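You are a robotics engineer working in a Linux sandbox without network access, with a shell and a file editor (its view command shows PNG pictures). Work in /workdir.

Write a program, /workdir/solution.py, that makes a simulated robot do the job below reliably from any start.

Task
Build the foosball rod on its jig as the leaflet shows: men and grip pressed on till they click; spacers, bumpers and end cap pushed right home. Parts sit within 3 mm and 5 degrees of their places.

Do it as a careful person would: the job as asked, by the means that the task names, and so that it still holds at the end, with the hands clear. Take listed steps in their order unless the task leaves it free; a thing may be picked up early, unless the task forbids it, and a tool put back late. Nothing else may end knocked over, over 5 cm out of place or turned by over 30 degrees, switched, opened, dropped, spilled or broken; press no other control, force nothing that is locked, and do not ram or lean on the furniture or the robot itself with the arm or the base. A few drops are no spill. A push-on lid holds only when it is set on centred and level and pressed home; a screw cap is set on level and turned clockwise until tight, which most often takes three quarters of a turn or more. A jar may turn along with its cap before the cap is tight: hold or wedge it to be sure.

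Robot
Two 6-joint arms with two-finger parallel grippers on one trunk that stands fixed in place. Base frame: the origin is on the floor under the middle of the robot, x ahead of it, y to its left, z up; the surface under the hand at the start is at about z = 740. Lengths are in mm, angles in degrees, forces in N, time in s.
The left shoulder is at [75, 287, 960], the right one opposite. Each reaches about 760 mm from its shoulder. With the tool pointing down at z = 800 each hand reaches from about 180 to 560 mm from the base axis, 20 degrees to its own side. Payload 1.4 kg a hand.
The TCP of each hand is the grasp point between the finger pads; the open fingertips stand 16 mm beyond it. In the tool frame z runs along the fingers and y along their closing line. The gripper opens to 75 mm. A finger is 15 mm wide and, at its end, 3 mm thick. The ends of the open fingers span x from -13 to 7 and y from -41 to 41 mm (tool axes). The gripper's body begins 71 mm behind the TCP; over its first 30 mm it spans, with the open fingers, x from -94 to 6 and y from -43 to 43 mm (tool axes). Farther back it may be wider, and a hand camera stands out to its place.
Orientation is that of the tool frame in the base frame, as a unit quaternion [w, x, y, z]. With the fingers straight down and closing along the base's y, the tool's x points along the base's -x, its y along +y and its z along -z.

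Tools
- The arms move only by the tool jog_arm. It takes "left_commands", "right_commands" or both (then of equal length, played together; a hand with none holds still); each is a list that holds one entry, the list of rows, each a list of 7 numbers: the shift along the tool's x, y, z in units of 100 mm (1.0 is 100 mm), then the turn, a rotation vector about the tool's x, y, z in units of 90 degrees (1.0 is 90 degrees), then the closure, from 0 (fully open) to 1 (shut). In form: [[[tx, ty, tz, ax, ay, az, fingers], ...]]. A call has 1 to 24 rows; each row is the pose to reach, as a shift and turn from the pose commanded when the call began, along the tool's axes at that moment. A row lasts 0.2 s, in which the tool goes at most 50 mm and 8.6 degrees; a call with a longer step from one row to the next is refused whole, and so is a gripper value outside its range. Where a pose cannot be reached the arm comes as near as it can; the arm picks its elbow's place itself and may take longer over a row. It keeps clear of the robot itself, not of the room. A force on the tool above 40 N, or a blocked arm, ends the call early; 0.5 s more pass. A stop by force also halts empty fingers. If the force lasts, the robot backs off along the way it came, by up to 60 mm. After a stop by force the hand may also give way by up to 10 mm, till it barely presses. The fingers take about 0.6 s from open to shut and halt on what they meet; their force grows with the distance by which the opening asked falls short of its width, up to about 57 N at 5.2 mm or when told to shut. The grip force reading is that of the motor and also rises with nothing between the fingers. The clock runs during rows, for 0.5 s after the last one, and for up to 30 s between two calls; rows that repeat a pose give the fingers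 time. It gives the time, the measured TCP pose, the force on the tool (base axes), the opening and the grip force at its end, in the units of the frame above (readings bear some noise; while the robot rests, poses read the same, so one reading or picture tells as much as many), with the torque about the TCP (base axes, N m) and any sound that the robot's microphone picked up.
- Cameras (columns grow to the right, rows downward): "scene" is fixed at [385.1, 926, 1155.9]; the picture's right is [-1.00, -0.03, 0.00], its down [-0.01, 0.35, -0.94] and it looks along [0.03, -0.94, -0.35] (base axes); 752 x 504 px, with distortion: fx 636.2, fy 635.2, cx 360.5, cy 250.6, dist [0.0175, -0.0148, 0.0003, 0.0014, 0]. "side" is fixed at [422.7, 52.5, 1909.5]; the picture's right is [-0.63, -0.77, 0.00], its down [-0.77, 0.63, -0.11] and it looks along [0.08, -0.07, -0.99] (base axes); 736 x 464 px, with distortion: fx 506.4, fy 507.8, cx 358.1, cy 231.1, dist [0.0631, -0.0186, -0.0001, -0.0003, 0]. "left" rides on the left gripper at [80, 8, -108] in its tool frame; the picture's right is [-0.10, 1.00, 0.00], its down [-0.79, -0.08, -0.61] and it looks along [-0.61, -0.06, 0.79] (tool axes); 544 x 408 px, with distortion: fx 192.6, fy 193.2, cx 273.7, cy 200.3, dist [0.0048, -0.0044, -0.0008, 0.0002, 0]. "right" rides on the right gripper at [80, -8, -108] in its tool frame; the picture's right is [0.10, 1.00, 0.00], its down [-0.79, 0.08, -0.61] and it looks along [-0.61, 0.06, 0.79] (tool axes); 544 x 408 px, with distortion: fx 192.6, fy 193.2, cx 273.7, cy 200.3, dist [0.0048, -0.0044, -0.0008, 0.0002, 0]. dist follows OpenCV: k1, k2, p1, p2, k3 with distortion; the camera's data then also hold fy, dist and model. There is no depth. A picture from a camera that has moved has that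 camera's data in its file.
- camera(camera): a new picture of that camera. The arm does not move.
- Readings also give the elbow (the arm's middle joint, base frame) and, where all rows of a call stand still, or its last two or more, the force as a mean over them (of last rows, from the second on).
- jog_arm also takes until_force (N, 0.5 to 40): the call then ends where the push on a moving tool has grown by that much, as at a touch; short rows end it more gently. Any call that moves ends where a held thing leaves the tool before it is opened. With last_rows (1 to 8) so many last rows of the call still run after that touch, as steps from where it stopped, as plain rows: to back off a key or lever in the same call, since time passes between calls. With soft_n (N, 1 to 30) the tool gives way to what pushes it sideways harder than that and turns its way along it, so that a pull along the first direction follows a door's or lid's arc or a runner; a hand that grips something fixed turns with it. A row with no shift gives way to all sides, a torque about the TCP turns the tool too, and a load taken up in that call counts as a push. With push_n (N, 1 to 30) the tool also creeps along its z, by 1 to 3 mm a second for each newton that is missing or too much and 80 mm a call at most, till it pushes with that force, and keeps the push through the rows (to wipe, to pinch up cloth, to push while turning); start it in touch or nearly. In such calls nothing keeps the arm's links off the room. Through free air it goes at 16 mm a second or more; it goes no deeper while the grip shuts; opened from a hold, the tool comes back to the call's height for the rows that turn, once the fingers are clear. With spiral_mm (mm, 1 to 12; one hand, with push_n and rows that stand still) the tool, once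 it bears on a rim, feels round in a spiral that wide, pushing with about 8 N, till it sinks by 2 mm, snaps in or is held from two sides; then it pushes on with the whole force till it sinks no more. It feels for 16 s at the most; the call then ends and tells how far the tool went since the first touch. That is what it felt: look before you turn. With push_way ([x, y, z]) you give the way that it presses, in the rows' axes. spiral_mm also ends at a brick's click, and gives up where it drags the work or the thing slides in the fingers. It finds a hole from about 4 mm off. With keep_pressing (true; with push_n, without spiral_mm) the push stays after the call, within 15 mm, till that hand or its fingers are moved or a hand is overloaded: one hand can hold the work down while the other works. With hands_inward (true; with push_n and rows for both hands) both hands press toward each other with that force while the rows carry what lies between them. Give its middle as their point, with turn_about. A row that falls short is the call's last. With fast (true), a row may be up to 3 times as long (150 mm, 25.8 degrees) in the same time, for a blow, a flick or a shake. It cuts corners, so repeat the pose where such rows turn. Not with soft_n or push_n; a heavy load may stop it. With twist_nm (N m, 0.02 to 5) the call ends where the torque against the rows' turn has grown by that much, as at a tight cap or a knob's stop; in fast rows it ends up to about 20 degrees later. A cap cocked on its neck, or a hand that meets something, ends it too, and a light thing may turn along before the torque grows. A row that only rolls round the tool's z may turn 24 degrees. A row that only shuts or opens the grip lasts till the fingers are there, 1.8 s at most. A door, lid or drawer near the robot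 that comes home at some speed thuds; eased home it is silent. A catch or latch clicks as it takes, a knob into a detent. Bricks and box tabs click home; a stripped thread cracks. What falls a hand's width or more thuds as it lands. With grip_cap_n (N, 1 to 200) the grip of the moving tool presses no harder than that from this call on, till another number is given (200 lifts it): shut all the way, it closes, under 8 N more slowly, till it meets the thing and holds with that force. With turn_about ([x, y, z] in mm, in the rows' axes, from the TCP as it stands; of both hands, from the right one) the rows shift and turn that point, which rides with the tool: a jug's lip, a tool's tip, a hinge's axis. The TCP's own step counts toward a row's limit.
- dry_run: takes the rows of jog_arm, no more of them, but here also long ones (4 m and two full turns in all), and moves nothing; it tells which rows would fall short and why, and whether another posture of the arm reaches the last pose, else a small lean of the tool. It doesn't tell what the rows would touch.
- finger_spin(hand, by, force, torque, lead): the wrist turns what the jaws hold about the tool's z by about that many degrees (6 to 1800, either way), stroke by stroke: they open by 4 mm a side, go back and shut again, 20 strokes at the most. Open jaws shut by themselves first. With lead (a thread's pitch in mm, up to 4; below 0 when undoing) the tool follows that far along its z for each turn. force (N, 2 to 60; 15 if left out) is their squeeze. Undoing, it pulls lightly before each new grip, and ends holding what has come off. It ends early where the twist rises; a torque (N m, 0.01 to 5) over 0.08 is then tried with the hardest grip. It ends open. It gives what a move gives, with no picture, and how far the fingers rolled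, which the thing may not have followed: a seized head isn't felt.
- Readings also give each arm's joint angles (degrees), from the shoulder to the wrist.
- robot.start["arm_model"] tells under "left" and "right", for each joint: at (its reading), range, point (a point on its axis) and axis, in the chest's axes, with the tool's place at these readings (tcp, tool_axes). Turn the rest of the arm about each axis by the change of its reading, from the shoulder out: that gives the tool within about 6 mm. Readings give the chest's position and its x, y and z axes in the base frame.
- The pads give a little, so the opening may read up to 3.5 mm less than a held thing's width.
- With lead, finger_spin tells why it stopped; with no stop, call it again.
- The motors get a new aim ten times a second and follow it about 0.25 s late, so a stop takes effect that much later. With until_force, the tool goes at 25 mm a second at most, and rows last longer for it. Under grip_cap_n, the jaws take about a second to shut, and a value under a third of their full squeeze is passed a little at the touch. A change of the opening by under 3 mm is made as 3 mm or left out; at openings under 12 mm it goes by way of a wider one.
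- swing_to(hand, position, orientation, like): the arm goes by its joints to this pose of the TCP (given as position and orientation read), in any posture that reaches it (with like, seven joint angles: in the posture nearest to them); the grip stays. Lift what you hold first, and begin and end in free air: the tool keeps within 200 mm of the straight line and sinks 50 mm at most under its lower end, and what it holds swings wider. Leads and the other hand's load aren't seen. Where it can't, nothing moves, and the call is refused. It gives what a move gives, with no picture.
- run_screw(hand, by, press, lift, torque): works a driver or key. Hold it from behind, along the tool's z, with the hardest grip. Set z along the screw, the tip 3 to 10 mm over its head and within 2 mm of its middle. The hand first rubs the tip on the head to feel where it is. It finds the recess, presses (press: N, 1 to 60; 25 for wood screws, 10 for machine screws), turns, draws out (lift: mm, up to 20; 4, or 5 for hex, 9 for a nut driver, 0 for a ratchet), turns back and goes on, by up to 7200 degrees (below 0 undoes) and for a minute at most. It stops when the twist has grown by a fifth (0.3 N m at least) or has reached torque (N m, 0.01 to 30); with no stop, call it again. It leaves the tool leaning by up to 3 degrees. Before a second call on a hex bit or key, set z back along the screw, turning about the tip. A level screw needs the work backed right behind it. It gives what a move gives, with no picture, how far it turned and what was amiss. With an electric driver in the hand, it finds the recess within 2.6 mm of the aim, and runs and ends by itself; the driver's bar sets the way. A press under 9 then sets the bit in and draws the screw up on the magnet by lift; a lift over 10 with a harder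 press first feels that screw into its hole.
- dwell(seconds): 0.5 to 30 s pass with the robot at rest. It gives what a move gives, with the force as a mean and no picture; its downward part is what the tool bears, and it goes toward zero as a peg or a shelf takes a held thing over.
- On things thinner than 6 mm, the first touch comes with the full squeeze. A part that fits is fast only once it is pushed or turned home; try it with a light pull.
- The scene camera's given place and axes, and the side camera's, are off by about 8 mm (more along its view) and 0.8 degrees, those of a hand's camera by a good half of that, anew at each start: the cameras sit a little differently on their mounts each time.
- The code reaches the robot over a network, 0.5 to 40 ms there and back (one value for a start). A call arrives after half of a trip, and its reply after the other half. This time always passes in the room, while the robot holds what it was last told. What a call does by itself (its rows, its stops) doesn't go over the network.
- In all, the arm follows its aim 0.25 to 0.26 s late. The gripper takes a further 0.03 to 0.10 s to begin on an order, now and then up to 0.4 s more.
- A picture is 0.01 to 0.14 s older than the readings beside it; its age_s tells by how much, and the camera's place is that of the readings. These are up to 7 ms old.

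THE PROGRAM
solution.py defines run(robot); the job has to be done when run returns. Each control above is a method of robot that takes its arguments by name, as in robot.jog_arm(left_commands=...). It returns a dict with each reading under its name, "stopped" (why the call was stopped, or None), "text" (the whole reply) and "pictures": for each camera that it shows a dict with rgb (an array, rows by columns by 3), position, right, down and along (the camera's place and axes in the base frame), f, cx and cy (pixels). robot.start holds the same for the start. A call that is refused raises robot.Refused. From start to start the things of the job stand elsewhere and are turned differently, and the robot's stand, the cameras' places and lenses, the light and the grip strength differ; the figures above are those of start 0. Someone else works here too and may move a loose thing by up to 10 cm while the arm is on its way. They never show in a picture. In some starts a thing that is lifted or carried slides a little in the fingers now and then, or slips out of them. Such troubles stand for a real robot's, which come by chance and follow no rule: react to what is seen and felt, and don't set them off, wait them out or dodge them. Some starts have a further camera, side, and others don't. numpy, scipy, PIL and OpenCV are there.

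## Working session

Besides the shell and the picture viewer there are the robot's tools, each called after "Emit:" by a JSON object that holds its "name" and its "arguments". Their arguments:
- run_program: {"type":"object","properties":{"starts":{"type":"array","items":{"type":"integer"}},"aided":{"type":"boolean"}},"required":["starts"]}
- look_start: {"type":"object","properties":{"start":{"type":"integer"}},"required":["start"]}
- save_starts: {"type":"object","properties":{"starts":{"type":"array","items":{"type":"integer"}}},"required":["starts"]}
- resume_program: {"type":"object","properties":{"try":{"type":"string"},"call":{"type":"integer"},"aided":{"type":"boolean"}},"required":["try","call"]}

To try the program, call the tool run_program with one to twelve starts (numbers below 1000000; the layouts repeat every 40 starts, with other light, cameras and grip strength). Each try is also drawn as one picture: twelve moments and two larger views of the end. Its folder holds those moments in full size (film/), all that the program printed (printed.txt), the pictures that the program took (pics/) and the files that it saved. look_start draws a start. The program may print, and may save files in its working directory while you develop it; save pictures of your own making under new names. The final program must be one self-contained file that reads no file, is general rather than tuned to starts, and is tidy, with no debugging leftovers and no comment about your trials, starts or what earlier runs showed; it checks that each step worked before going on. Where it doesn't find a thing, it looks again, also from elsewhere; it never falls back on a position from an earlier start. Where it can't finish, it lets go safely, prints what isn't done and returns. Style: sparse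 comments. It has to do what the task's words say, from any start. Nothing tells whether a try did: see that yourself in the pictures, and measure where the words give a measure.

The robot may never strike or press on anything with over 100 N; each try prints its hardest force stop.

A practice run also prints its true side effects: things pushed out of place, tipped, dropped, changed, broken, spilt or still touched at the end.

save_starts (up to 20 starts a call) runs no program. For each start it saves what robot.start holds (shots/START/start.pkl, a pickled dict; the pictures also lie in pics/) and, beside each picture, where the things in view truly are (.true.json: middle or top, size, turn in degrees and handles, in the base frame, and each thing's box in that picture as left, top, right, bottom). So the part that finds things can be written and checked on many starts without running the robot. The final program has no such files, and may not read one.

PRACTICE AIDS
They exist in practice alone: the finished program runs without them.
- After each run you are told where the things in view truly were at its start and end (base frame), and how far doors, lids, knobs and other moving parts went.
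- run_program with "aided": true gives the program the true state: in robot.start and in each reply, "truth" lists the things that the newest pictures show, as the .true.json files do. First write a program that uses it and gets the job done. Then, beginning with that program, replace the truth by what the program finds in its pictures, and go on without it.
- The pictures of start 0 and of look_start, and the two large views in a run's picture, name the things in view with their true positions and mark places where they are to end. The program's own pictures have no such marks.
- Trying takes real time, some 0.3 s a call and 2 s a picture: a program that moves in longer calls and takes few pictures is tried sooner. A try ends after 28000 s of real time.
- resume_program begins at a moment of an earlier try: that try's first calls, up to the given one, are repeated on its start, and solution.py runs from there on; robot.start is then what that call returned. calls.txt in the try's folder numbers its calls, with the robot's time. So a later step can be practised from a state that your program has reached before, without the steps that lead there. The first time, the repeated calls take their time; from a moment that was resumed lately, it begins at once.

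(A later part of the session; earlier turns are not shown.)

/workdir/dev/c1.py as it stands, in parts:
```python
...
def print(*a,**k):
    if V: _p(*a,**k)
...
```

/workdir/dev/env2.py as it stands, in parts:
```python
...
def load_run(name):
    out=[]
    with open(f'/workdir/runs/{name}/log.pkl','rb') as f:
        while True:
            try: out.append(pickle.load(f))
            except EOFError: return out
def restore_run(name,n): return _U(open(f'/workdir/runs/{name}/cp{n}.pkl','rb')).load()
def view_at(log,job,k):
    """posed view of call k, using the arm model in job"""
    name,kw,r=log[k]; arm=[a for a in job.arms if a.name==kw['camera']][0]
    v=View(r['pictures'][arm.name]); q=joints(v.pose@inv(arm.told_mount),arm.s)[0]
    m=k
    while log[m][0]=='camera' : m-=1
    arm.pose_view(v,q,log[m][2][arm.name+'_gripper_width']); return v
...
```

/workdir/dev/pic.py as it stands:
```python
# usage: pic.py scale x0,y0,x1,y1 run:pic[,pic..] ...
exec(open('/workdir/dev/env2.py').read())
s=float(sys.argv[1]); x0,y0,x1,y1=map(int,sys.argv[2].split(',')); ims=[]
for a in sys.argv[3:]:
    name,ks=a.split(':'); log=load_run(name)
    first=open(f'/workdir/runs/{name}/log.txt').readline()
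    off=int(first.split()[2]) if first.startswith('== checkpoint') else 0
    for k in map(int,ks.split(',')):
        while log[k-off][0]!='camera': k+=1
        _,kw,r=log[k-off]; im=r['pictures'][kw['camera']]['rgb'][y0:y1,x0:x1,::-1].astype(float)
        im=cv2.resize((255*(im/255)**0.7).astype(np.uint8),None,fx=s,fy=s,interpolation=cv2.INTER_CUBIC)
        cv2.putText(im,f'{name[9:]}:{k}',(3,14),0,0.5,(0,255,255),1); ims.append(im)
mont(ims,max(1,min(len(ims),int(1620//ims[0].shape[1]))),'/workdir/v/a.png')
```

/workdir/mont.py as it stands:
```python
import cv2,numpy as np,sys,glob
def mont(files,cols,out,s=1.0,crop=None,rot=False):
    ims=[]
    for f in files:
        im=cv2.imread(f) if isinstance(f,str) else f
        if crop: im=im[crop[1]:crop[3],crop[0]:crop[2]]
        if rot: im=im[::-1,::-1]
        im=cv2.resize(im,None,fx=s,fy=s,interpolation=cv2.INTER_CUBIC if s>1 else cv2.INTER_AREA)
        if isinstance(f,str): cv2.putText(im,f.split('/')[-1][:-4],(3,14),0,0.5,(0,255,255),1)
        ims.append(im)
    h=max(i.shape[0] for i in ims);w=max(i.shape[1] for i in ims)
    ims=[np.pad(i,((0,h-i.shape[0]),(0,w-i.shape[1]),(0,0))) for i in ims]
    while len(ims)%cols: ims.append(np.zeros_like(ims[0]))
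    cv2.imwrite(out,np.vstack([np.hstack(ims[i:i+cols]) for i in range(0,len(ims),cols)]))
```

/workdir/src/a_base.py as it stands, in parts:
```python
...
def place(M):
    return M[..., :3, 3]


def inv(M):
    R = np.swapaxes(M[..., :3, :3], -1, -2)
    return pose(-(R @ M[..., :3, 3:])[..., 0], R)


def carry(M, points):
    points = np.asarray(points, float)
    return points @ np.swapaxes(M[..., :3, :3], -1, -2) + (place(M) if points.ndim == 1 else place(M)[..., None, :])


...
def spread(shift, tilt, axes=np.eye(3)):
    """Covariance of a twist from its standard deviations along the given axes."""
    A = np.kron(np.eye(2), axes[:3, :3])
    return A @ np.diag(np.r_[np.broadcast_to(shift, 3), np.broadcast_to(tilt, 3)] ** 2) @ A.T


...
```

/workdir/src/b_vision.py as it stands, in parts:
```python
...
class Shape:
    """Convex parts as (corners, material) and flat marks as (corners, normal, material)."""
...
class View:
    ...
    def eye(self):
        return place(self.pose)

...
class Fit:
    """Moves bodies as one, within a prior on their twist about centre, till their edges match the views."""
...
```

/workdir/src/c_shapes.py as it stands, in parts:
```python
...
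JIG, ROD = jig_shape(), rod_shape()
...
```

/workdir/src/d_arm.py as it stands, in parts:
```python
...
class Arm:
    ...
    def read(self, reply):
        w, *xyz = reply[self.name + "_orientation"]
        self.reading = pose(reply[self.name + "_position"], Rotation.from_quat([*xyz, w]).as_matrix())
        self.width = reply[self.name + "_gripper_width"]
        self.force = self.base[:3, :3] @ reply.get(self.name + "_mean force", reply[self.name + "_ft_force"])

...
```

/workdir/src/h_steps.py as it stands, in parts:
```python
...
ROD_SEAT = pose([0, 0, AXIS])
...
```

```bash
cd /workdir; grep -v "settle\|travel \[\|in hand\|   tube \|threaded" runs/031_start53/log.txt | awk '/^restage spacer at \[ -27/{f=1} f' | grep -v "look left\|look right" | cut -c1-170 | head -130
```

```text
restage spacer at [ -27. -406.    8.] right grasp 653 cost 4.4
    refind 0.49 109 [-2.  -3.2 -0.9 -5.7 13.9 -3.9]
    refind 0.55 112 [ 0.9  1.8  0.5 -2.2  0.9  0.5]
    gripped 0.0 0 [-8.4  4.8  4.4  1.2  1.3 -2.1]
Trouble with the right spacer: the spacer wasn't between the jaws.
== checkpoint 581 t=859.6 cpu=23
missing ['spacer']
missing ['spacer']
missing []
restage spacer at [-42. 327.  48.] left grasp 156 cost 2.3
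    refind 0.34 107 [ 6.8  0.5  1.   3.  -5.9 -0.3]
    refind 0.26 105 [-1.8  0.5 -0.6  2.1 -7.4  0.2]
    gripped 0.0 0 [ 5.4 -3.   5.2 -0.5 -3.  -0.4]
Trouble with the right spacer: the spacer wasn't between the jaws.
== checkpoint 655 t=969.8 cpu=36
    rod 0.20 1457 [-3.1 -1.7  2.5 -0.3  3.6  0.5] pins 17.0 -33.0 0.24 at [-3.1 -1.7  3.  -0.3  3.6  0.5]
Trouble with the rod: the rod isn't down in its place.
== checkpoint 666 t=987.2 cpu=37
missing []
rod grasp left [np.float64(180.0), np.float64(30.0), np.float64(0.0), np.float64(1.0), np.float64(1.1150454787784847)]
rod grasp right [np.float64(180.0), np.float64(30.0), np.float64(0.0), np.float64(1.0), np.float64(0.9593699283490138)]
    rod 0.17 1275 [-2.5  1.4  0.1  0.1 -1.2  0. ] pins -19.0 -30.0 0.22 at [-5.6 -0.3  3.1 -0.2  2.4  0.5]
    rod 0.16 1422 [-0.2 -0.3 -0.1  0.1 -0.5  0.1] pins -14.5 12.0 0.19 at [-5.8 -0.6  3.  -0.2  1.9  0.6]
    gripped [(0.0, array([ 0.91, -0.51,  1.22])), (15.6, array([1.83, 0.11, 0.31]))]
Trouble with the rod: the jaws missed the rod.
== checkpoint 703 t=1043.5 cpu=42
missing []
rod grasp left [np.float64(180.0), np.float64(30.0), np.float64(0.0), np.float64(1.0), np.float64(1.0937800972346898)]
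rod grasp right [np.float64(180.0), np.float64(15.0), np.float64(0.0), np.float64(1.0), np.float64(0.9806879972101672)]
    rod 0.22 1305 [-1.4  0.5 -1.8 -0.6 -0.6  1.1] pins -2.0 9.0 0.23 at [-7.3 -0.1  1.2 -0.8  1.3  1.6]
    rod 0.23 1415 [ 0.2 -0.2  0.3  0.1  0.6  0. ] pins -2.0 18.0 0.21 at [-7.1 -0.3  1.5 -0.6  1.9  1.6]
    gripped [(15.6, array([-0.75, -0.29,  0.15])), (15.6, array([1.7 , 0.12, 0.31]))]
    rod 0.49 1281 [-1.6 -0.7  1.8  0.7 -5.3  1.5] pins -15.5 -39.0 0.23 at [-0.7 -0.7 25.7  1.2 -5.6  1.6]
    rod 0.37 1285 [ 0.1 -0.9 -0.5 -0.2 -1.6  0.6] pins -18.5 -90.0 0.27 at [ 2.1 -1.4  8.3 -0.8  3.4 -0.8]
    rod 0.38 1286 [ 0.2 -0.9 -0.6 -0.1 -2.   0.6] pins -18.5 -90.0 0.32 at [ 0.7  1.   9.6  0.1 -0.7 -0.1]
    drawn 4.2 [(array([ 1. ,  4.4, -3.4]), array([ 1.17, -2.21, -0.82])), (array([-0.9,  4. ,  1.7]), array([ 1.18, -2.12,  0.68]))]
    drawn -5.0 [(array([-0.5, -4.6, -3.6]), array([ 2.2 ,  0.99, -2.2 ])), (array([-0.5, -5.4,  0.9]), array([-1.05,  3.31,  0.53]))]
    rod 0.40 1468 [-0.8 -0.4  0.8 -0.3 -0.6  0.7] pins -19.0 75.0 0.26 at [-0.8 -0.4  1.3 -0.3 -0.6  0.7]
== checkpoint 763 t=1138.5 cpu=48
restage spacer at [-45. 305.  51.] left grasp 155 cost 2.7
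    refind 0.27 118 [  6.2  -4.4   1.3  -0.4 -18.1   2.7]
    refind 0.23 114 [ 3.6  2.6  2.   4.2 -4.  -1.1]
Trouble with the right spacer: the spacer isn't where it was expected.
== checkpoint 767 t=1145.7 cpu=50
    rod 0.40 1486 [-0.8 -0.5  0.8 -0.3 -0.5  0.6] pins -19.0 75.0 0.21 at [-0.8 -0.5  1.3 -0.3 -0.5  0.6]
missing ['spacer']
missing ['spacer']
missing []
shove spacer at [ -20. -404.    5.] [ -20. -391.    0.] [-0. -1.  0.] 50 right [ -0. -65.   0.   0.   0.   0.] 1.6
missing ['spacer']
missing ['spacer']
missing []
== checkpoint 901 t=1358.5 cpu=77
restage spacer at [ -18. -460.    5.] right grasp 541 cost 2.2
    refind 0.50 110 [-2.8 -1.9 -0.8  0.6 -1.5  3.8]
    refind 0.52 122 [-1.   1.1 -0.3  2.7 -2.8  2.2]
    gripped 25.2 0 [-0.1  0.1 -1.1  0.  -0.1  0.2]
    stage at [-185.  -365.    28.6] [ 70. -70.  69.] 0.14212161692494238
    refind 0.74 96 [ 0.6  3.7 -0.3 -1.  -0.4 -1.1]
== checkpoint 920 t=1385.7 cpu=79
spacer at [-185. -362.   34.] [-0.01 -1.    0.  ] right grasp 145 cost 1.1
    refind 0.54 102 [-2.5  1.6 -0.2 -2.8  0.6  2.7]
    refind 0.44 111 [-0.5  0.3 -0.1 -2.4 -1.1 -0.3]
    gripped 25.9 0 [ 0.5 -0.4 -0.4  0.4  1.3  0.4]
TAP [0.5 0. ] [0. 0.]
    before [ 0.7 -1.2 -0.1] [ 0.01  1.   -0.02]
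    TRUE [   0.33 -475.17   47.74] 
    enter 2.5 4.6 [ 0.07 -1.9  -0.22] 25.9 
    bore [-3.5 -0.8  5.5] [-2.7 -2.9 10.5]
    enter 3.5 4.3 [-0.26 -4.09 -0.93] 25.9 
    enter 3.5 5.0 [ 0.16 -3.2   0.27] 25.9 
TAP [0.5 0. ] [-1.3 -1.4]
    before [-0.2  1.  -0.3] [ 0.01  1.   -0.  ]
    TRUE [  -0.32 -472.97   49.44] 
    enter 2.5 3.4 [ 1.16 -2.51 -0.53] 25.9 
    bore [2.9 1.1 4.6] [-0.4  1.3  9.6]
    enter 3.5 3.7 [ 1.26 -3.42  0.37] 25.9 
    enter 3.5 3.9 [-0.24 -3.19 -0.32] 25.9 
TAP [0.5 0. ] [-0.8 -0.1]
    before [ 2.2 -0.4  2.4] [-0.01  1.    0.01]
    before [1.3 0.1 0.4] [-0.01  1.    0.01]
    before [-0.9 -0.6 -0.6] [-0.    1.    0.01]
    TRUE [  -1.73 -474.64   47.88] 
    enter 2.5 4.2 [-0.42 -2.1   0.39] 25.9 
    bore [-2.1 -1.8  5.1] [-1.8 -2.8 10.1]
    enter 3.5 3.4 [ 1.03 -4.91 -0.65] 25.9 
    enter 3.5 3.8 [ 0.54 -4.2  -0.64] 25.9 
TAP [0.5 0. ] [-1.3 -1.4]
    before [1.4 0.4 0.6] [ 0.  1. -0.]
    before [1.  0.5 0. ] [ 0.01  1.   -0.  ]
    before [ 1.   0.8 -0.1] [ 0.01  1.   -0.  ]
    TRUE [   0.93 -473.2    49.64] 
    enter 2.5 2.7 [ 1.54 -4.72 -0.35] 25.9 
    bore [ 1.7 -0.4  4.9] [-0.3 -0.7  9.9]
    enter 3.5 3.7 [-0.55 -3.79 -0.53] 25.9 
    enter 3.5 3.7 [ 0.45 -3.9  -0.33] 25.9 
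TAP [-0.5  0. ] [-0.8 -1.1]
    before [2.6 1.7 1.1] [-0.  1. -0.]
    before [1.3 0.7 1.2] [ 0.01  1.   -0.01]
    before [ 1.1 -0.1  1. ] [ 0.01  1.   -0.01]
    TRUE [   1.64 -474.11   49.39] 
    enter 2.5 4.3 [ 1.84 -4.53  0.55] 25.9 
    bore [-1.4  0.1  6.4] [-1.5 -1.9 11.4]
    enter 3.5 5.8 [ 0.06 -2.9   0.08] 25.9 
    enter 3.5 5.9 [-1.44 -2.88  0.18] 25.9 
TAP [ 1.5 -1. ] [-1.1 -1.5]
    before [0.8 0.1 1.4] [-0.01  1.    0.01]
    before [ 2.1 -0.2  2.7] [-0.01  1.    0.01]
    before [0.3 0.  0. ] [-0.01  1.    0.01]
    TRUE [  -0.98 -473.97   49.72] 
    enter 2.5 6.6 [ 0.18 -1.81  0.48] 25.9 
    bore [ 1.2 -1.5  7.5] [-0.8 -0.9 12.5]
    enter 3.5 15.7 [-1.22 -1.79  0.69] 25.9 
RESULT [ 3.5  0.3 21.5] True
    drive 0.0 12 189.1 [ 0.5  0.6 -0.7  0.  -0.7] [ 0.41 -1.92  1.01] 26.2 
    drive 3.0 8 181.4 [-1.4  0.4 -0.   0.5 -0.1] [-1.13 -1.67 -1.61] 26.2 
    drive 0.7 16 171.5 [-0.7  0.4 -0.6  0.1 -0.8] [ 0.66 -1.6   0.12] 26.2 
    drive 0.6 32 145.5 [-0.4  0.7 -0.7  0.1 -0.8] [ 0.28 -1.28  0.22] 26.2 
    drive 0.3 45 105.6 [-0.5  0.8 -0.6  0.  -0.6] [ 0.86 -1.21 -0.08] 26.2 
    drive 0.2 45 64.2 [-1.2  1.  -0.7 -0.1 -0.4] [ 0.63 -1.43 -0.24] 26.2 
    drive 0.4 45 27.1 [-1.3  0.6 -0.6  0.1 -0.8] [-0.45 -1.76  0.79] 26.2 
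    drive 0.8 27 8.8 [-1.1  0.5 -0.7  0.6 -1. ] [-1.5  -2.28  1.56] 26.2 
    drive 1.3 9 3.5 [-1.3  0.6 -0.6  0.6 -0.5] [-0.98 -1.51  0.12] 26.2 
    drive 0.5 5 3.2 [-1.3  0.6 -0.5  0.5 -0.6] [-1.34 -1.01  0.82] 26.2 
    drive 3.5 5 -1.0 [-2.   0.2  0.1  0.2  0. ] [-0.4  -3.37  0.57] 26.2 
    drive 6 5 -2.7 [-2.2  0.2  0.3  0.4  0.3] [-1.17 -6.3   1.39] 26.2 
    refind 0.25 33 [ 0.1 -1.4  0.1  0.  -0.  -0.1]
    left at [   0.1 -261.4   47.5] True
== checkpoint 1026 t=1534.5 cpu=84
bumper at [-185.  421.   29.] [ 0.  1. -0.] left grasp 59 cost 1.1
```

```bash
cd /workdir; python3 dev/pic.py 1 0,0,544,408 031_start53:570,573,646,649,659,663 && echo ok; grep -n "checkpoint 581" -A48 runs/031_start53/log.txt | grep "look" | cut -c1-110 | head -30
```

```text
ok
143-    [pic 589]    look left 0.62 900 [0.5 0.6 0.8 0.  0.  0. ] sd [0.39 0.42 0.34]
145-    [pic 591]    look left 0.63 900 [-0.  -0.9 -0.1 -0.   0.  -0. ] sd [0.42 0.35 0.45]
147-    [pic 593]    look left 0.64 900 [ 0.1  0.1 -0.3  0.   0.   0. ] sd [0.44 0.35 0.57]
149-    [pic 595]    look right 0.41 900 [-0.1  0.  -0.5  0.  -0.   0.1] sd [0.44 0.53 0.36]
151-    [pic 597]    look right 0.43 900 [-0.5 -0.9 -0.7  0.1  0.  -0. ] sd [0.47 0.41 0.54]
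153-    [pic 599]    look right 0.45 900 [-0.  -0.3 -0.2 -0.  -0.1  0. ] sd [0.48 0.42 0.71]
155-    [pic 601]    look right 0.33 900 [ 0.4  1.1  0.1 -0.  -0.1  0.1] sd [0.24 0.19 0.33]
157-    [pic 603]    look right 0.32 900 [ 0.1 -0.5  0.5  0.   0.1 -0.1] sd [0.34 0.37 0.41]
164-    [pic 605]    look left 0.36 900 [ 0.4  0.4  0.7 -0.  -0.  -0. ] sd [0.23 0.26 0.21]
166-    [pic 607]    look left 0.34 900 [ 0.4  0.8 -0.1 -0.1  0.   0. ] sd [0.27 0.25 0.36]
168-    [pic 609]    look left 0.40 900 [-0.2 -0.7 -0.7  0.   0.   0. ] sd [0.36 0.39 0.48]
170-    [pic 611]    look right 0.36 900 [ 0.5 -0.2 -0.5 -0.   0.   0. ] sd [0.22 0.27 0.23]
172-    [pic 613]    look right 0.39 900 [ 0.5 -1.  -0.3  0.1 -0.   0. ] sd [0.27 0.24 0.38]
174-    [pic 615]    look right 0.35 900 [ 0.1 -0.6  0.1 -0.   0.1 -0. ] sd [0.41 0.41 0.55]
176-    [pic 617]    look right 0.33 900 [ 0.1  0.6 -0.2 -0.1 -0.1  0.1] sd [0.23 0.19 0.33]
178-    [pic 619]    look right 0.31 900 [ 0.2 -0.7  0.6  0.   0.  -0.1] sd [0.36 0.38 0.42]
185-    [pic 621]    look left 0.38 854 [ 0.8  0.3  0.9 -0.  -0.   0.1] sd [0.31 0.39 0.35]
187-    [pic 623]    look left 0.43 900 [-0.1 -0.3  0.5 -0.   0.  -0.1] sd [0.23 0.33 0.29]
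189-    [pic 625]    look left 0.45 856 [ 0.2 -0.  -0.4  0.   0.  -0. ] sd [0.25 0.25 0.46]
```

View /workdir/v/a.png

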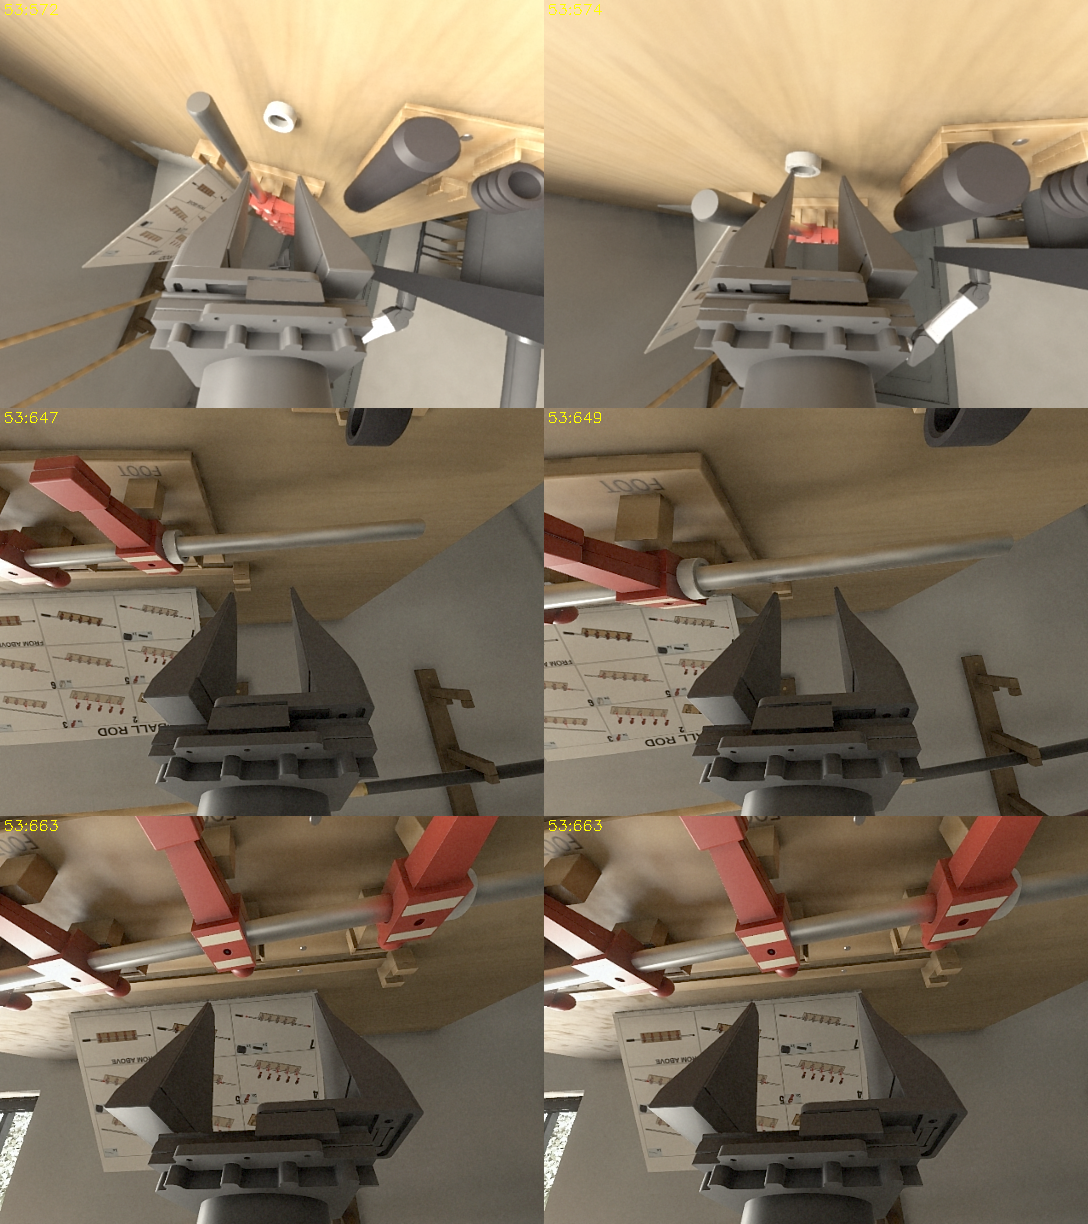

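```bash
cd /workdir; cat src/b_vision.py
```

```text
# ---------------------------------------------------------------- shapes and their edges

TABLE, WOOD, RED, WHITE, BLACK, STEEL, FINGER = range(7)
CONTRASTS = (BLACK, FINGER), (WHITE,), (RED,), (STEEL,)
SWELL = np.array([0.4, 0.4, 0.3, 1.0])  # pixels by which blur and sheen may shift such edges


def box(x0, x1, y0, y1, z0, z1):
    return grid((x0, x1), (y0, y1), (z0, z1))


def circle(r, z, n=24):
    a = np.arange(n) * 360 / n
    return np.c_[r * cos(a), r * sin(a), np.full(n, float(z))]


def cylinder(r, z0, z1, n=24):
    return np.r_[circle(r, z0, n), circle(r, z1, n)]


class Shape:
    """Convex parts as (corners, material) and flat marks as (corners, normal, material)."""

    def __init__(self, parts, marks=(), step=1.5):
        corners, edges, self.planes = [], [], []
        count = 0
        for points, _ in parts:
            hull = ConvexHull(points)
            n = hull.equations[:, :3]
            self.planes.append(hull.equations[np.unique(np.round(hull.equations, 3) + 0.0, axis=0, return_index=True)[1]])
            for i, (simplex, others) in enumerate(zip(hull.simplices, hull.neighbors)):
                for k, j in enumerate(others):
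                    if j > i and n[i] @ n[j] < 0.9995:
                        edges.append((*(np.delete(simplex, k) + count), *n[i], *n[j], -1))
            corners.append(points)
            count += len(points)
        for points, normal, material in marks:
            edges += [(count + i, count + (i + 1) % len(points), *normal, *normal, material) for i in range(len(points))]
            corners.append(points)
            count += len(points)
        self.parts, self.material = zip(*parts)
        self.corners = np.vstack(corners)
        self.middles = np.array([(p.min(0) + p.max(0)) / 2 for p in self.parts])
        self.radii = np.array([norm(p - c, axis=1).max() for p, c in zip(self.parts, self.middles)])
        self.hull = self.corners[ConvexHull(self.corners).vertices]
        edges = np.array(edges)
        a, b = self.corners[edges[:, :2].T.astype(int)]
        pieces = np.ceil(norm(b - a, axis=1) / step).astype(int)
        which = np.repeat(np.arange(len(edges)), pieces)
        share = np.concatenate([(np.arange(k) + 0.5) / k for k in pieces])[:, None]
        self.points, self.tangents = a[which] + share * (b - a)[which], unit(b - a)[which]
        self.lengths = (norm(b - a, axis=1) / pieces)[which]
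        self.n1, self.n2, self.mark = edges[which, 2:5], edges[which, 5:8], edges[which, 8].astype(int)
        self.smooth = ((self.n1 * self.n2).sum(1) > 0.86) & (self.mark < 0)
        self.lot = np.arange(len(which)) * 0.618034 % 1


def cast(bodies, eye, rays):
    """Distance, material and normal of the first hit of each unit ray on (shape, pose) bodies."""
    best, material, normal = np.full(len(rays), np.inf), np.zeros(len(rays), int), np.tile(EZ, (len(rays), 1))
    for shape, M in bodies:
        start, local = (eye - place(M)) @ M[:3, :3], rays @ M[:3, :3]
        to = shape.middles - start
        near = (to ** 2).sum(1) - np.maximum(local @ to.T, 0) ** 2 < shape.radii ** 2
        for k in np.flatnonzero(near.any(0)):
            i, planes = np.flatnonzero(near[:, k]), shape.planes[k]
            slope = local[i] @ planes[:, :3].T + 1e-12
            t = -(planes[:, :3] @ start + planes[:, 3]) / slope
            entries = np.where(slope < 0, t, -np.inf)
            entry = entries.max(1)
            hit = (entry > 0) & (entry < np.where(slope > 0, t, np.inf).min(1)) & (entry < best[i])
            i = i[hit]
            best[i], material[i], normal[i] = entry[hit], shape.material[k], planes[entries[hit].argmax(1), :3] @ M[:3, :3].T
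    return best, material, normal


class View:
    """A picture with its lens, the camera's pose, the bodies in its way and the channels in which edges are sought."""

    def __init__(self, picture):
        self.rgb = picture["rgb"]
        self.f = np.array([picture["f"], picture.get("fy", picture["f"])])
        self.c = np.array([picture["cx"], picture["cy"]])
        self.dist = np.asarray(picture.get("dist", np.zeros(5)), float)
        u, _, v = np.linalg.svd(np.array([picture["right"], picture["down"], picture["along"]]).T)
        self.pose = pose(picture["position"], u @ v)
        self.size = np.array(self.rgb.shape[1::-1])
        self.hand = []
        r, g, b = np.moveaxis(cv2.GaussianBlur(self.rgb.astype(np.float32), (0, 0), 0.6), 2, 0)
        self.light = (r + g + b) / 3
        level = np.percentile(self.light, 70)
        self.bright = np.log(self.light + 0.6 * level)
        self.red = (r - 1.6 * g + 0.6 * b) / (r + 0.15 * level)
        self.warm = (r - b) / (self.light + 0.4 * level)
        self.blue = np.log(b + 0.6 * level)
        gx, gy = (cv2.Sobel(self.bright, cv2.CV_32F, *d) / 8 for d in ((1, 0), (0, 1)))
        self.grain = [cv2.GaussianBlur(c / (gx * gx + gy * gy + 0.02 ** 2), (0, 0), 1.5) for c in (gx * gx - gy * gy, 2 * gx * gy)]

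    @property
    def eye(self):
        return place(self.pose)

    def free(self):
        """1 at the pixels that the hand doesn't hide."""
        return 1 - cv2.dilate(self.outline(self.hand), np.ones((5, 5))).astype(np.float32)

    def project(self, points):
        p = (points - self.eye) @ self.pose[:3, :3]
        z = np.maximum(p[..., 2], 1e-3)
        x, y = np.clip(p[..., 0] / z, -2.5, 2.5), np.clip(p[..., 1] / z, -2.5, 2.5)
        k1, k2, p1, p2, k3 = self.dist
        s = np.minimum(x * x + y * y, 1.1 * ((self.size / self.f / 2) ** 2).sum())
        radial = 1 + s * (k1 + s * (k2 + s * k3))
        return np.stack([x * radial + 2 * p1 * x * y + p2 * (s + 2 * x * x),
                         y * radial + 2 * p2 * x * y + p1 * (s + 2 * y * y)], -1) * self.f + self.c

    def rays(self, pixels):
        K = np.array([[self.f[0], 0, self.c[0]], [0, self.f[1], self.c[1]], [0, 0, 1]])
        xy = cv2.undistortPoints(np.asarray(pixels, float).reshape(-1, 1, 2), K, self.dist)[:, 0]
        return unit(np.c_[xy, np.ones(len(xy))]) @ self.pose[:3, :3].T

    def on_plane(self, pixels, z):
        d = self.rays(pixels)
        return self.eye + d * ((z - self.eye[2]) / np.minimum(d[:, 2], -1e-3))[:, None]

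    def inside(self, pixels, margin=2):
        return ((pixels > margin) & (pixels < self.size - 1 - margin)).all(-1)

    def sample(self, channel, pixels):
        count = pixels.size // 2
        rows = np.resize(pixels.astype(np.float32), (count // 1024 + 1, 1024, 2))
        values = cv2.remap(channel, rows, None, cv2.INTER_LINEAR, borderMode=cv2.BORDER_REPLICATE)
        return values.ravel()[:count].reshape(pixels.shape[:-1])

    def lined_up(self, pixels, across):
        """From -1 to 1, how well the picture's lines at those pixels have the given normals."""
        u, v = np.moveaxis(across, -1, 0)
        a, b = (self.sample(channel, pixels) for channel in self.grain)
        return (a * (u * u - v * v) + b * 2 * u * v) * self.inside(pixels)

    def outline(self, bodies):
        """The pixels that the bodies cover."""
        mask = np.zeros(self.rgb.shape[:2], np.uint8)
        for shape, M in bodies:
            for part in shape.parts:
                points = carry(M, part)
                if ((points - self.eye) @ self.pose[:3, 2]).min() > 1:
                    cv2.fillConvexPoly(mask, cv2.convexHull(np.round(self.project(points) * 8).astype(np.int32)), 1, shift=3)
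        return mask


class Edges:
    """The visible edge points of some bodies, with the material on either side of each."""

    def __init__(self, view, bodies, others=(), spacing=2.5, most=900):
        eye, found = view.eye, []
        for shape, M in bodies:
            to_eye = carry(inv(M), eye) - shape.points
            a, b = (shape.n1 * to_eye).sum(1) > 0, (shape.n2 * to_eye).sum(1) > 0
            i = np.flatnonzero(np.where(shape.smooth, a != b, a | b))
            p = carry(M, shape.points[i])
            uv = view.project(p)
            along = view.project(p + 0.2 * shape.tangents[i] @ M[:3, :3].T) - uv
            size = norm(along, axis=1) * 5 * shape.lengths[i]
            keep = view.inside(uv) & ((p - eye) @ view.pose[:3, 2] > 15)
            found.append(np.c_[p, uv, unit(along), shape.lot[i] / (size + 1e-9), shape.mark[i]][keep])
        found = np.vstack(found)
        found = found[found[:, 7] < 1 / spacing]
        found = found[np.argsort(found[:, 7])[:most * 4]]
        everything = [*bodies, *others, *view.hand]
        depth = norm(found[:, :3] - eye, axis=1)
        found = found[cast(everything, eye, unit(found[:, :3] - eye))[0] > depth - 0.35][:int(most * 1.5)]
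        uv, across, mark = found[:, 3:5], found[:, [6, 5]] * [1, -1], found[:, 8].astype(int)
        sides, keep = np.zeros((len(found), 2), int), np.zeros(len(found), bool)
        if len(found):
            (t0, m0, n0), (t1, m1, n1) = (cast(everything, eye, view.rays(uv + s * across)) for s in (-0.8, 0.8))
            jump = np.abs(np.minimum(t0, 1e4) - np.minimum(t1, 1e4)) > 0.06 * norm(found[:, :3] - eye, axis=1)
            # Marks run anticlockwise round their normal, which tells the side they lie on.
            sides = np.c_[m0, np.where(mark >= 0, mark, m1)]
            keep = (m0 != m1) | ((n0 * n1).sum(1) < 0.85) | jump | (mark >= 0)
            keep &= ~np.isin(sides, (BLACK, FINGER)).all(1)
        keep &= np.cumsum(keep) <= most
        self.view, self.points, self.uv, self.across, self.sides = view, found[keep, :3], uv[keep], across[keep], sides[keep]

    def slopes(self, centre):
        """Pixels that each point moves across its edge per unit of twist about centre."""
        view = self.view
        p = carry(inv(view.pose), self.points)
        n = self.across * view.f
        g = np.c_[n, -(n * p[:, :2]).sum(1) / p[:, 2]] / p[:, 2:] @ view.pose[:3, :3].T
        return np.c_[g, np.radians(np.cross(self.points - centre, g))]

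    def swells(self):
        """Pixels that each point moves when the thing of each contrast looks a pixel fatter than it is."""
        side = np.stack([np.isin(self.sides, materials).astype(int) @ [1, -1] for materials in CONTRASTS], 1)
        return side * (np.cumsum(side != 0, 1) == 1)

    def strengths(self, offsets):
        """How much like its edge the picture is at each of the half-pixel offsets across it."""
        view = self.view
        t = np.r_[offsets[0] - 0.5, offsets, offsets[-1] + 0.5]
        pixels = self.uv[:, None] + t[:, None] * self.across[:, None]
        along = self.across[:, None, ::-1] * [1, -1]

        def rise(channel, rows):
            v = sum(view.sample(channel, pixels[rows] + k * along[rows]) for k in (-1, 0, 1)) / 3
            return v[:, 2:] - v[:, :-2]

        out = np.zeros((len(pixels), len(offsets)), np.float32)
        sides = self.swells()
        for side, channel, scale in zip(sides.T, (view.bright, view.blue, view.red, view.warm), (0.07, -0.1, -0.05, 0.06)):
            rows = side != 0
            if rows.any():
                out[rows] = np.maximum(rise(channel, rows) * side[rows, None] / scale, 0)
        rows = ~sides.any(1)
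        if rows.any():
            out[rows] = np.abs(rise(view.bright, rows)) / 0.035
        return out * view.inside(pixels[:, 1:-1], 0)


def peaks(edges, reach=4):
    """Offsets and weights of the edge-like peaks across each point, of no weight where there is none."""
    t = np.arange(-reach - 0.5, reach + 1, 0.5)
    s = np.vstack([e.strengths(t) for e in edges])
    a, b, c = s[:, :-2], s[:, 1:-1], s[:, 2:]
    top = (b > a) & (b >= c) & (b > 0.2)
    return t[1:-1] + 0.25 * (a - c) / np.minimum(a - 2 * b + c, -1e-6) * top, top * b ** 2 / (1 + b ** 1.5)


def search(edges, J, cov, rng):
    """The twist within the prior that lays most edge points on edges, by narrowing random trials."""
    some = rng.permutation(len(J))[:400]
    root = np.linalg.cholesky(cov + 1e-8 * np.eye(6))
    J = (J[some] @ root).astype(np.float32)
    wide = np.percentile(norm(J, axis=1), 80)
    if wide < 0.7:
        return np.zeros(6)
    reach = min(np.ceil(3 * wide) + 2, 70)
    t = np.arange(-reach, reach + 0.5, 0.5)
    s = np.vstack([e.strengths(t) for e in edges])[some] ** 2
    s = s / (1 + s)
    s = s - ndimage.uniform_filter1d(s, 31, axis=1, mode="nearest") * 0.7
    rows = np.arange(len(s)) * len(t)
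    trials, scale = rng.standard_normal((4000, 6)) * 1.2, 1.0
    for _ in range(9):
        scale *= 0.6
        blur = max(1.0, wide * scale * 0.6)
        smooth = ndimage.gaussian_filter1d(s, blur, axis=1, mode="constant").ravel() * blur ** 0.5
        at = np.clip((trials.astype(np.float32) @ J.T - t[0]) * 2 + 0.5, 0, len(t) - 1).astype(np.int32)
        best = trials[np.argsort(0.4 * (trials ** 2).sum(1) - smooth[at + rows].sum(1))[:40]]
        if wide * scale < 0.3:
            break
        a, b, c = best[rng.integers(40, size=(3, 1200))]
        trials = np.r_[best, a + (b - c) * 0.5 + rng.standard_normal((1200, 6)) * scale * 0.3]
    return root @ best[0]


class Fit:
    """Moves bodies as one, within a prior on their twist about centre, till their edges match the views."""

    def __init__(self, views, bodies, centre, cov, others=(), riders=(), most=900, seek=True):
        rng = np.random.default_rng(0)
        prior = np.linalg.inv(cov + 1e-8 * np.eye(6))
        x, swell, info, left = np.zeros(6), np.zeros(4), prior, cov
        for stage in range(0 if seek else 2, 4):
            M = twist(x, centre)
            edges = [Edges(view, [(s, M @ P) for s, P in bodies], [*others, *((s, M @ P) for s, P in riders)], most=most)
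                     for view in views]
            J = np.vstack([e.slopes(centre + x[:3]) for e in edges])
            self.count, self.score = len(J), 0.0
            if self.count < 12:
                break
            if stage < 2:
                x = x + search(edges, J, left, rng)
                left = np.linalg.inv(prior + J.T @ J / len(J) / 2.5 ** 2)
                continue
            offsets, weights = peaks(edges)
            J, d = np.c_[J, np.vstack([e.swells() for e in edges])], np.r_[np.zeros(6), swell]
            for sigma in (1.5, 1.2, 0.9, 0.7) if stage == 2 else (0.8, 0.6, 0.6):
                w = weights * np.exp(-0.5 * ((offsets - (J @ d)[:, None]) / sigma) ** 2)
                aim, w = (w * offsets).sum(1) / (w.sum(1) + 1e-9), w.sum(1) / (w.sum(1) + 0.35)
                # Neighbouring points err together, so many of them count for few.
                k = w / (0.8 ** 2 + 0.002 * len(w))
                info = block_diag(prior, np.diag(SWELL ** -2)) + J.T @ (J * k[:, None])
                d = np.linalg.solve(info, J.T @ (k * aim) - np.r_[prior @ x, np.zeros(4)])
            x, swell, self.score = x + d[:6], d[6:], w.mean()
        self.x, self.move, self.cov = x, twist(x, centre), np.linalg.inv(info)[:6, :6]
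        self.swell = swell  #D
        self.surprise = float(np.sqrt(x @ prior @ x))


def best_fit(views, bodies, centre, cov, others=(), most=500):
    """The better of a fit close to where the bodies are thought to be and one after a search."""
    return max((Fit(views, bodies, centre, cov * share, others, most=most) for share in (0.25, 1)), key=lambda fit: fit.score)
```

```bash
cd /workdir; for f in runs/02[67]_*/log.txt; do grep -B1 "^== checkpoint" $f | grep "^    rod " | awk -v f=${f:5:11} '{print f, $2, $0}' | sed 's/    rod .* at / /' ; done | head -70
```

```text
026_start1/ 0.40  [-0.  -0.   0.3  0.1 -0.   0.2]
026_start1/ 0.50  [-0.6  0.3 -0.1 -0.   0.2  0. ]
026_start16 0.40  [-1.  -0.5  0.5 -0.1 -0.  -0.2]
026_start16 0.47  [-0.4  0.3 -0.2  0.   0.3 -0.1]
026_start30 0.46  [ 0.8 -0.5  0.8 -0.1 -0.   0. ]
026_start31 0.42  [ 0.8 -1.   0.6 -0.2  0.  -0.2]
026_start31 0.48  [-0.4  0.6 -0.  -0.   0.1  0.2]
026_start32 0.37  [-0.6 -1.  -0.1 -0.1 -0.  -0.1]
026_start32 0.47  [-0.6  0.4 -0.4  0.   0.6  0.1]
026_start34 0.36  [-1.2  0.5  0.7  0.  -0.   0.1]
026_start34 0.48  [-0.4  0.3 -0.2  0.   0.3  0.1]
026_start35 0.34  [-1.7 -1.   0.7  0.2 -0.   0.2]
026_start35 0.48  [-0.5  0.6 -0.2 -0.1  0.5  0. ]
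026_start37 0.44  [ 2.1 -1.   0.2  0.  -0.   0.1]
026_start6/ 0.35  [-0.9 -1.   0.2 -0.1 -0.  -0.1]
026_start6/ 0.45  [-0.5  0.3 -0.4 -0.   0.6 -0.2]
026_start7/ 0.32  [-0.1 -1.  -0.5  0.  -0.  -0.1]
026_start7/ 0.43  [-0.8  0.1 -0.2  0.   0.2  0.1]
027_start38 0.38  [ 0.  -1.   1.   0.2 -0.   0.3]
027_start38 0.47  [-0.3  0.7 -0.2  0.1  0.2  0.2]
027_start39 0.40  [ 2.  -1.  -0.8  0.  -0.   0.1]
027_start39 0.51  [-0.5  0.3 -0.   0.1  0.2  0.2]
027_start40 0.38  [-1.6 -0.5  1.3 -0.2 -0.  -0.2]
027_start40 0.50  [-0.3  0.4 -0.3  0.   0.4  0.1]
027_start45 0.36  [-1.  -0.5  0.2  0.1 -0.   0.1]
027_start45 0.49  [-0.6  0.3 -0.1  0.   0.2  0.2]
027_start48 0.48  [ 1.5  0.5  0.8 -0.  -0.   0. ]
027_start48 0.47  [-0.5  0.5  0.   0.   0.2  0.1]
027_start52 0.49  [ 0.7 -1.   1.6 -0.1 -0.  -0.1]
027_start52 0.48  [-0.6  0.5 -0.  -0.1  0.2  0. ]
027_start53 0.32  [-2.4 -1.   1.3  0.  -0.   0.1]
027_start57 0.38  [ 1.5 -1.  -0.1  0.  -0.   0.1]
027_start57 0.46  [-0.5  0.6 -0.3  0.   0.2  0.1]
027_start59 0.37  [-1.4 -1.   0.4 -0.2  0.  -0.3]
027_start59 0.46  [-0.4  0.3 -0.2  0.   0.3  0.2]
027_start60 0.38  [ 0.7 -1.  -1.  -0.1 -0.  -0.2]
027_start60 0.49  [-0.5  0.4 -0.2  0.   0.3  0.1]
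027_start61 0.47  [ 1.2 -1.   1.2  0.   0.   0. ]
027_start61 0.46  [-0.5  0.4 -0.2  0.1  0.4  0.2]
027_start73 0.41  [-1.1  0.   0.1 -0.  -0.  -0.1]
027_start73 0.51  [-0.2  0.4 -0.4 -0.   0.4  0.1]
```

```bash
cd /workdir; grep -n "pic 66[0-9]\|pic 14[0-9][0-9]\|checkpoint 1[2-4]\|    rod " runs/031_start53/log.txt | cut -c1-140 | sed -n '1,8p;14,70p'; cat > dev/s9.py <<'EOF'
exec(open('/workdir/dev/env2.py').read())
name='031_start53'; log=load_run(name); off=462
def test(cp,ks):
    job=restore_run(name,cp); rod=job.rod
    bodies=[(ROD,ROD_SEAT),*(t.body for t in job.things if t.fitted)]
    shape=Shape([(carry(inv(ROD_SEAT)@M,part),material) for shape,M in bodies for part,material in zip(shape.parts,shape.material)])
    views=[view_at(log,job,k-off) for k in ks]
    for sd in ((1.8,.36,1.8),(5,1,3),(10,2,4),(20,4,5),(35,7,6)):
        t=time.time()
        cov=spread((sd[0],sd[0]/2,sd[0]**.5),(min(sd[1],.6),sd[2],sd[1]))
        fit=Fit(views,[(shape,ROD_SEAT)],place(ROD_SEAT),cov,[(JIG,np.eye(4))])
        print(cp,sd,f'{fit.score:.2f}',fit.x.round(1),round(time.time()-t,1))
import sys
test(666,(663,665))
for a in sys.argv[1:]:
    cp,*ks=map(int,a.split(',')); test(cp,ks)
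EOF
python3 dev/s9.py
```

```text
226:    [pic 663]    look left 0.56 774 [ 0.5  0.4 -0.3 -0.   0.1  0. ] sd [0.14 0.14 0.16]
228:    [pic 666]    look right 0.62 900 [ 0.3  1.3 -0.3 -0.1  0.2 -0. ] sd [0.17 0.18 0.19]
229:    rod 0.20 1457 [-3.1 -1.7  2.5 -0.3  3.6  0.5] pins 17.0 -33.0 0.24 at [-3.1 -1.7  3.  -0.3  3.6  0.5]
260:    rod 0.17 1275 [-2.5  1.4  0.1  0.1 -1.2  0. ] pins -19.0 -30.0 0.22 at [-5.6 -0.3  3.1 -0.2  2.4  0.5]
263:    rod 0.16 1422 [-0.2 -0.3 -0.1  0.1 -0.5  0.1] pins -14.5 12.0 0.19 at [-5.8 -0.6  3.  -0.2  1.9  0.6]
287:    rod 0.22 1305 [-1.4  0.5 -1.8 -0.6 -0.6  1.1] pins -2.0 9.0 0.23 at [-7.3 -0.1  1.2 -0.8  1.3  1.6]
290:    rod 0.23 1415 [ 0.2 -0.2  0.3  0.1  0.6  0. ] pins -2.0 18.0 0.21 at [-7.1 -0.3  1.5 -0.6  1.9  1.6]
295:    rod 0.49 1281 [-1.6 -0.7  1.8  0.7 -5.3  1.5] pins -15.5 -39.0 0.23 at [-0.7 -0.7 25.7  1.2 -5.6  1.6]
1023:    rod 0.12 1472 [-1.6  1.1  2.3  0.1  1.2 -0. ] pins 27.0 -48.0 0.18 at [-1.6  1.1  2.8  0.1  1.2 -0. ]
1025:== checkpoint 1349 t=2012.2 cpu=103
1045:    rod 0.09 1403 [-1.7 -0.1 -0.2 -0.1  0.1  0.3] pins 15.5 87.0 0.30 at [-3.3  1.   2.6  0.   1.3  0.3]
1048:    rod 0.08 1391 [-0.3 -0.6 -0.   0.  -0.5 -0.1] pins 37.0 -48.0 0.25 at [-3.6  0.4  2.6  0.   0.8  0.2]
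1052:== checkpoint 1380 t=2058.9 cpu=107
1070:    [pic 1402]    look left 0.70 838 [-0.1 -1.   0.6  0.1  0.  -0. ] sd [0.18 0.16 0.18]
1071:    [pic 1403]    look right 0.66 758 [-0.9  0.6 -0.5  0.1  0.  -0.1] sd [0.19 0.19 0.17]
1072:    rod 0.09 1297 [-1.8 -0.1 -0.3  0.1  1.2 -0.3] pins 36.5 -27.0 0.29 at [-5.4  0.2  2.3  0.1  1.9 -0.1]
1073:    [pic 1405]    look left 0.70 764 [ 0.6  1.3 -0.1  0.  -0.   0.1] sd [0.12 0.11 0.14]
1074:    [pic 1406]    look right 0.65 736 [-0.1 -0.1 -0.4 -0.   0.  -0.1] sd [0.15 0.15 0.15]
1075:    rod 0.10 1404 [ 1.   0.  -0.1 -0.1  0.3  0.1] pins 38.5 -36.0 0.28 at [-4.4  0.2  2.2  0.   2.2 -0.1]
1079:== checkpoint 1411 t=2108.4 cpu=110
1081:    [pic 1420]    look left 0.62 900 [-0.3  0.1 -0.2 -0.   0.1 -0.1] sd [0.37 0.47 0.33]
1083:    [pic 1422]    look left 0.65 900 [ 0.  -0.9 -0.2  0.1  0.   0.1] sd [0.38 0.37 0.47]
1085:    [pic 1424]    look left 0.66 846 [ 0.2 -0.5  0.2  0.  -0.1  0.1] sd [0.41 0.35 0.62]
1087:    [pic 1426]    look right 0.60 900 [ 0.2  0.4 -0.2 -0.   0.   0.1] sd [0.38 0.5  0.32]
1089:    [pic 1428]    look right 0.60 900 [-0.2 -0.7 -0.2  0.1  0.  -0. ] sd [0.42 0.38 0.51]
1091:    [pic 1430]    look right 0.57 793 [-0.3  0.1 -0.4  0.  -0.   0. ] sd [0.44 0.38 0.7 ]
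1097:    [pic 1433]    look left 0.71 826 [ 0.2 -0.8  0.4  0.1  0.  -0. ] sd [0.19 0.16 0.18]
1098:    [pic 1434]    look right 0.68 761 [-0.7  0.3 -0.5  0.1 -0.  -0.1] sd [0.2  0.19 0.18]
1099:    rod 0.09 1435 [-1.3 -2.   1.8  0.   1.  -0.1] pins 40.0 -30.0 0.27 at [-5.7 -1.8  4.   0.1  3.2 -0.1]
1100:    [pic 1436]    look left 0.72 729 [-0.1 -0.4 -0.1  0.1 -0.  -0. ] sd [0.13 0.13 0.14]
1101:    [pic 1437]    look right 0.68 708 [ 0.2 -0.9 -0.4  0.   0.  -0.1] sd [0.15 0.13 0.15]
1102:    rod 0.08 1414 [-0.6 -1.  -0.1  0.  -0.5 -0.1] pins 40.0 -48.0 0.23 at [-6.2 -2.8  3.9  0.1  2.8 -0.2]
1106:== checkpoint 1442 t=2157.5 cpu=113
1108:    [pic 1451]    look left 0.63 900 [-0.2  0.3 -0.1  0.   0.1 -0.1] sd [0.38 0.47 0.33]
1110:    [pic 1453]    look left 0.66 900 [-0.1 -0.3 -0.4  0.   0.   0.1] sd [0.38 0.37 0.46]
1112:    [pic 1455]    look left 0.69 837 [ 0.  -0.4  0.2  0.  -0.1  0. ] sd [0.41 0.35 0.62]
1114:    [pic 1457]    look right 0.59 900 [ 0.1  0.8 -0.4  0.  -0.   0.1] sd [0.38 0.5  0.32]
1116:    [pic 1459]    look right 0.61 900 [-0.2 -0.6 -0.3  0.1  0.  -0. ] sd [0.42 0.38 0.51]
1118:    [pic 1461]    look right 0.57 780 [-0.4 -0.4 -0.3  0.  -0.1 -0. ] sd [0.44 0.38 0.7 ]
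1124:    [pic 1464]    look left 0.72 779 [ 0.2 -0.6  0.5  0.1  0.  -0. ] sd [0.2  0.19 0.19]
1125:    [pic 1465]    look right 0.68 791 [-0.6  0.4 -0.6  0.  -0.  -0.1] sd [0.19 0.17 0.18]
1126:    rod 0.12 1358 [-2.  -0.1  1.2 -0.1  1.5  0.4] pins 40.0 -42.0 0.31 at [-8.2 -2.9  5.1 -0.1  4.3  0.2]
1127:    [pic 1467]    look left 0.70 714 [ 0.1 -0.3 -0.1  0.1 -0.   0. ] sd [0.15 0.13 0.15]
1128:    [pic 1468]    look right 0.67 717 [-0.5  0.4 -0.2  0.   0.   0. ] sd [0.15 0.14 0.15]
1129:    rod 0.10 1415 [-0.2 -0.1  0.2  0.  -0.  -0.1] pins 40.0 -51.0 0.16 at [-8.4 -3.   5.3 -0.   4.2  0.2]Traceback (most recent call last):
  File "/workdir/dev/s9.py", line 14, in <module>
    test(666,(663,665))
    ~~~~^^^^^^^^^^^^^^^
  File "/workdir/dev/s9.py", line 7, in test
    views=[view_at(log,job,k-off) for k in ks]
           ~~~~~~~^^^^^^^^^^^^^^^
  File "<string>", line 67, in view_at
KeyError: 'camera'
```

```bash
cd /workdir; sed -n 1018,1023p runs/031_start53/log.txt | cut -c1-100; sed -i 's/test(666,(663,665))/test(666,(663,666))/' dev/s9.py; K=$(sed -n 1018,1023p runs/031_start53/log.txt | grep -o "pic [0-9]*" | tail -2 | cut -c5- | paste -sd,); python3 dev/s9.py 1349,$K
```

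```text
    refind 0.66 82 [-1.   1.5  0.4 -0.6  0.7  3.6]
    travel [-11.6 -15.9  11.4  -1.9   0.   -2. ]
    [pic 1346]    look left 0.60 900 [ 0.3  0.4  0.2  0.1  0.  -0. ] sd [0.17 0.15 0.17]
    travel [-0.5  1.   0.8 -0.   0.1  0. ]
    [pic 1349]    look right 0.61 900 [ 0.3  0.9 -0.5 -0.   0.   0. ] sd [0.19 0.17 0.21]
    rod 0.12 1472 [-1.6  1.1  2.3  0.1  1.2 -0. ] pins 27.0 -48.0 0.18 at [-1.6  1.1  2.8  0.1  1.2 
666 (1.8, 0.36, 1.8) 0.18 [-2.2 -0.7  1.1  0.3 -1.6  0.1] 0.4
666 (5, 1, 3) 0.25 [-11.5  -3.4   0.2  -0.2   2.4   3.6] 0.4
666 (10, 2, 4) 0.37 [-16.9  -2.1   3.7   0.2  -3.6   5.6] 0.4
666 (20, 4, 5) 0.37 [-16.9  -2.5   3.6   0.4  -2.3   5.8] 0.4
666 (35, 7, 6) 0.37 [-16.5  -2.1   3.3   0.1  -3.1   5.6] 0.4
1349 (1.8, 0.36, 1.8) 0.12 [-1.2  0.8  2.4  0.   0.9 -0.1] 0.4
1349 (5, 1, 3) 0.13 [ 2.7  4.1 -1.3  0.4 -7.   0.2] 0.4
1349 (10, 2, 4) 0.13 [12.1  5.1 -4.1  0.1 12.2  1.5] 0.4
1349 (20, 4, 5) 0.15 [ 24.1   7.3 -10.8   0.2  11.2  -0.1] 0.5
1349 (35, 7, 6) 0.17 [ 21.9   3.9 -15.6   0.2  20.7   0.3] 0.5
```

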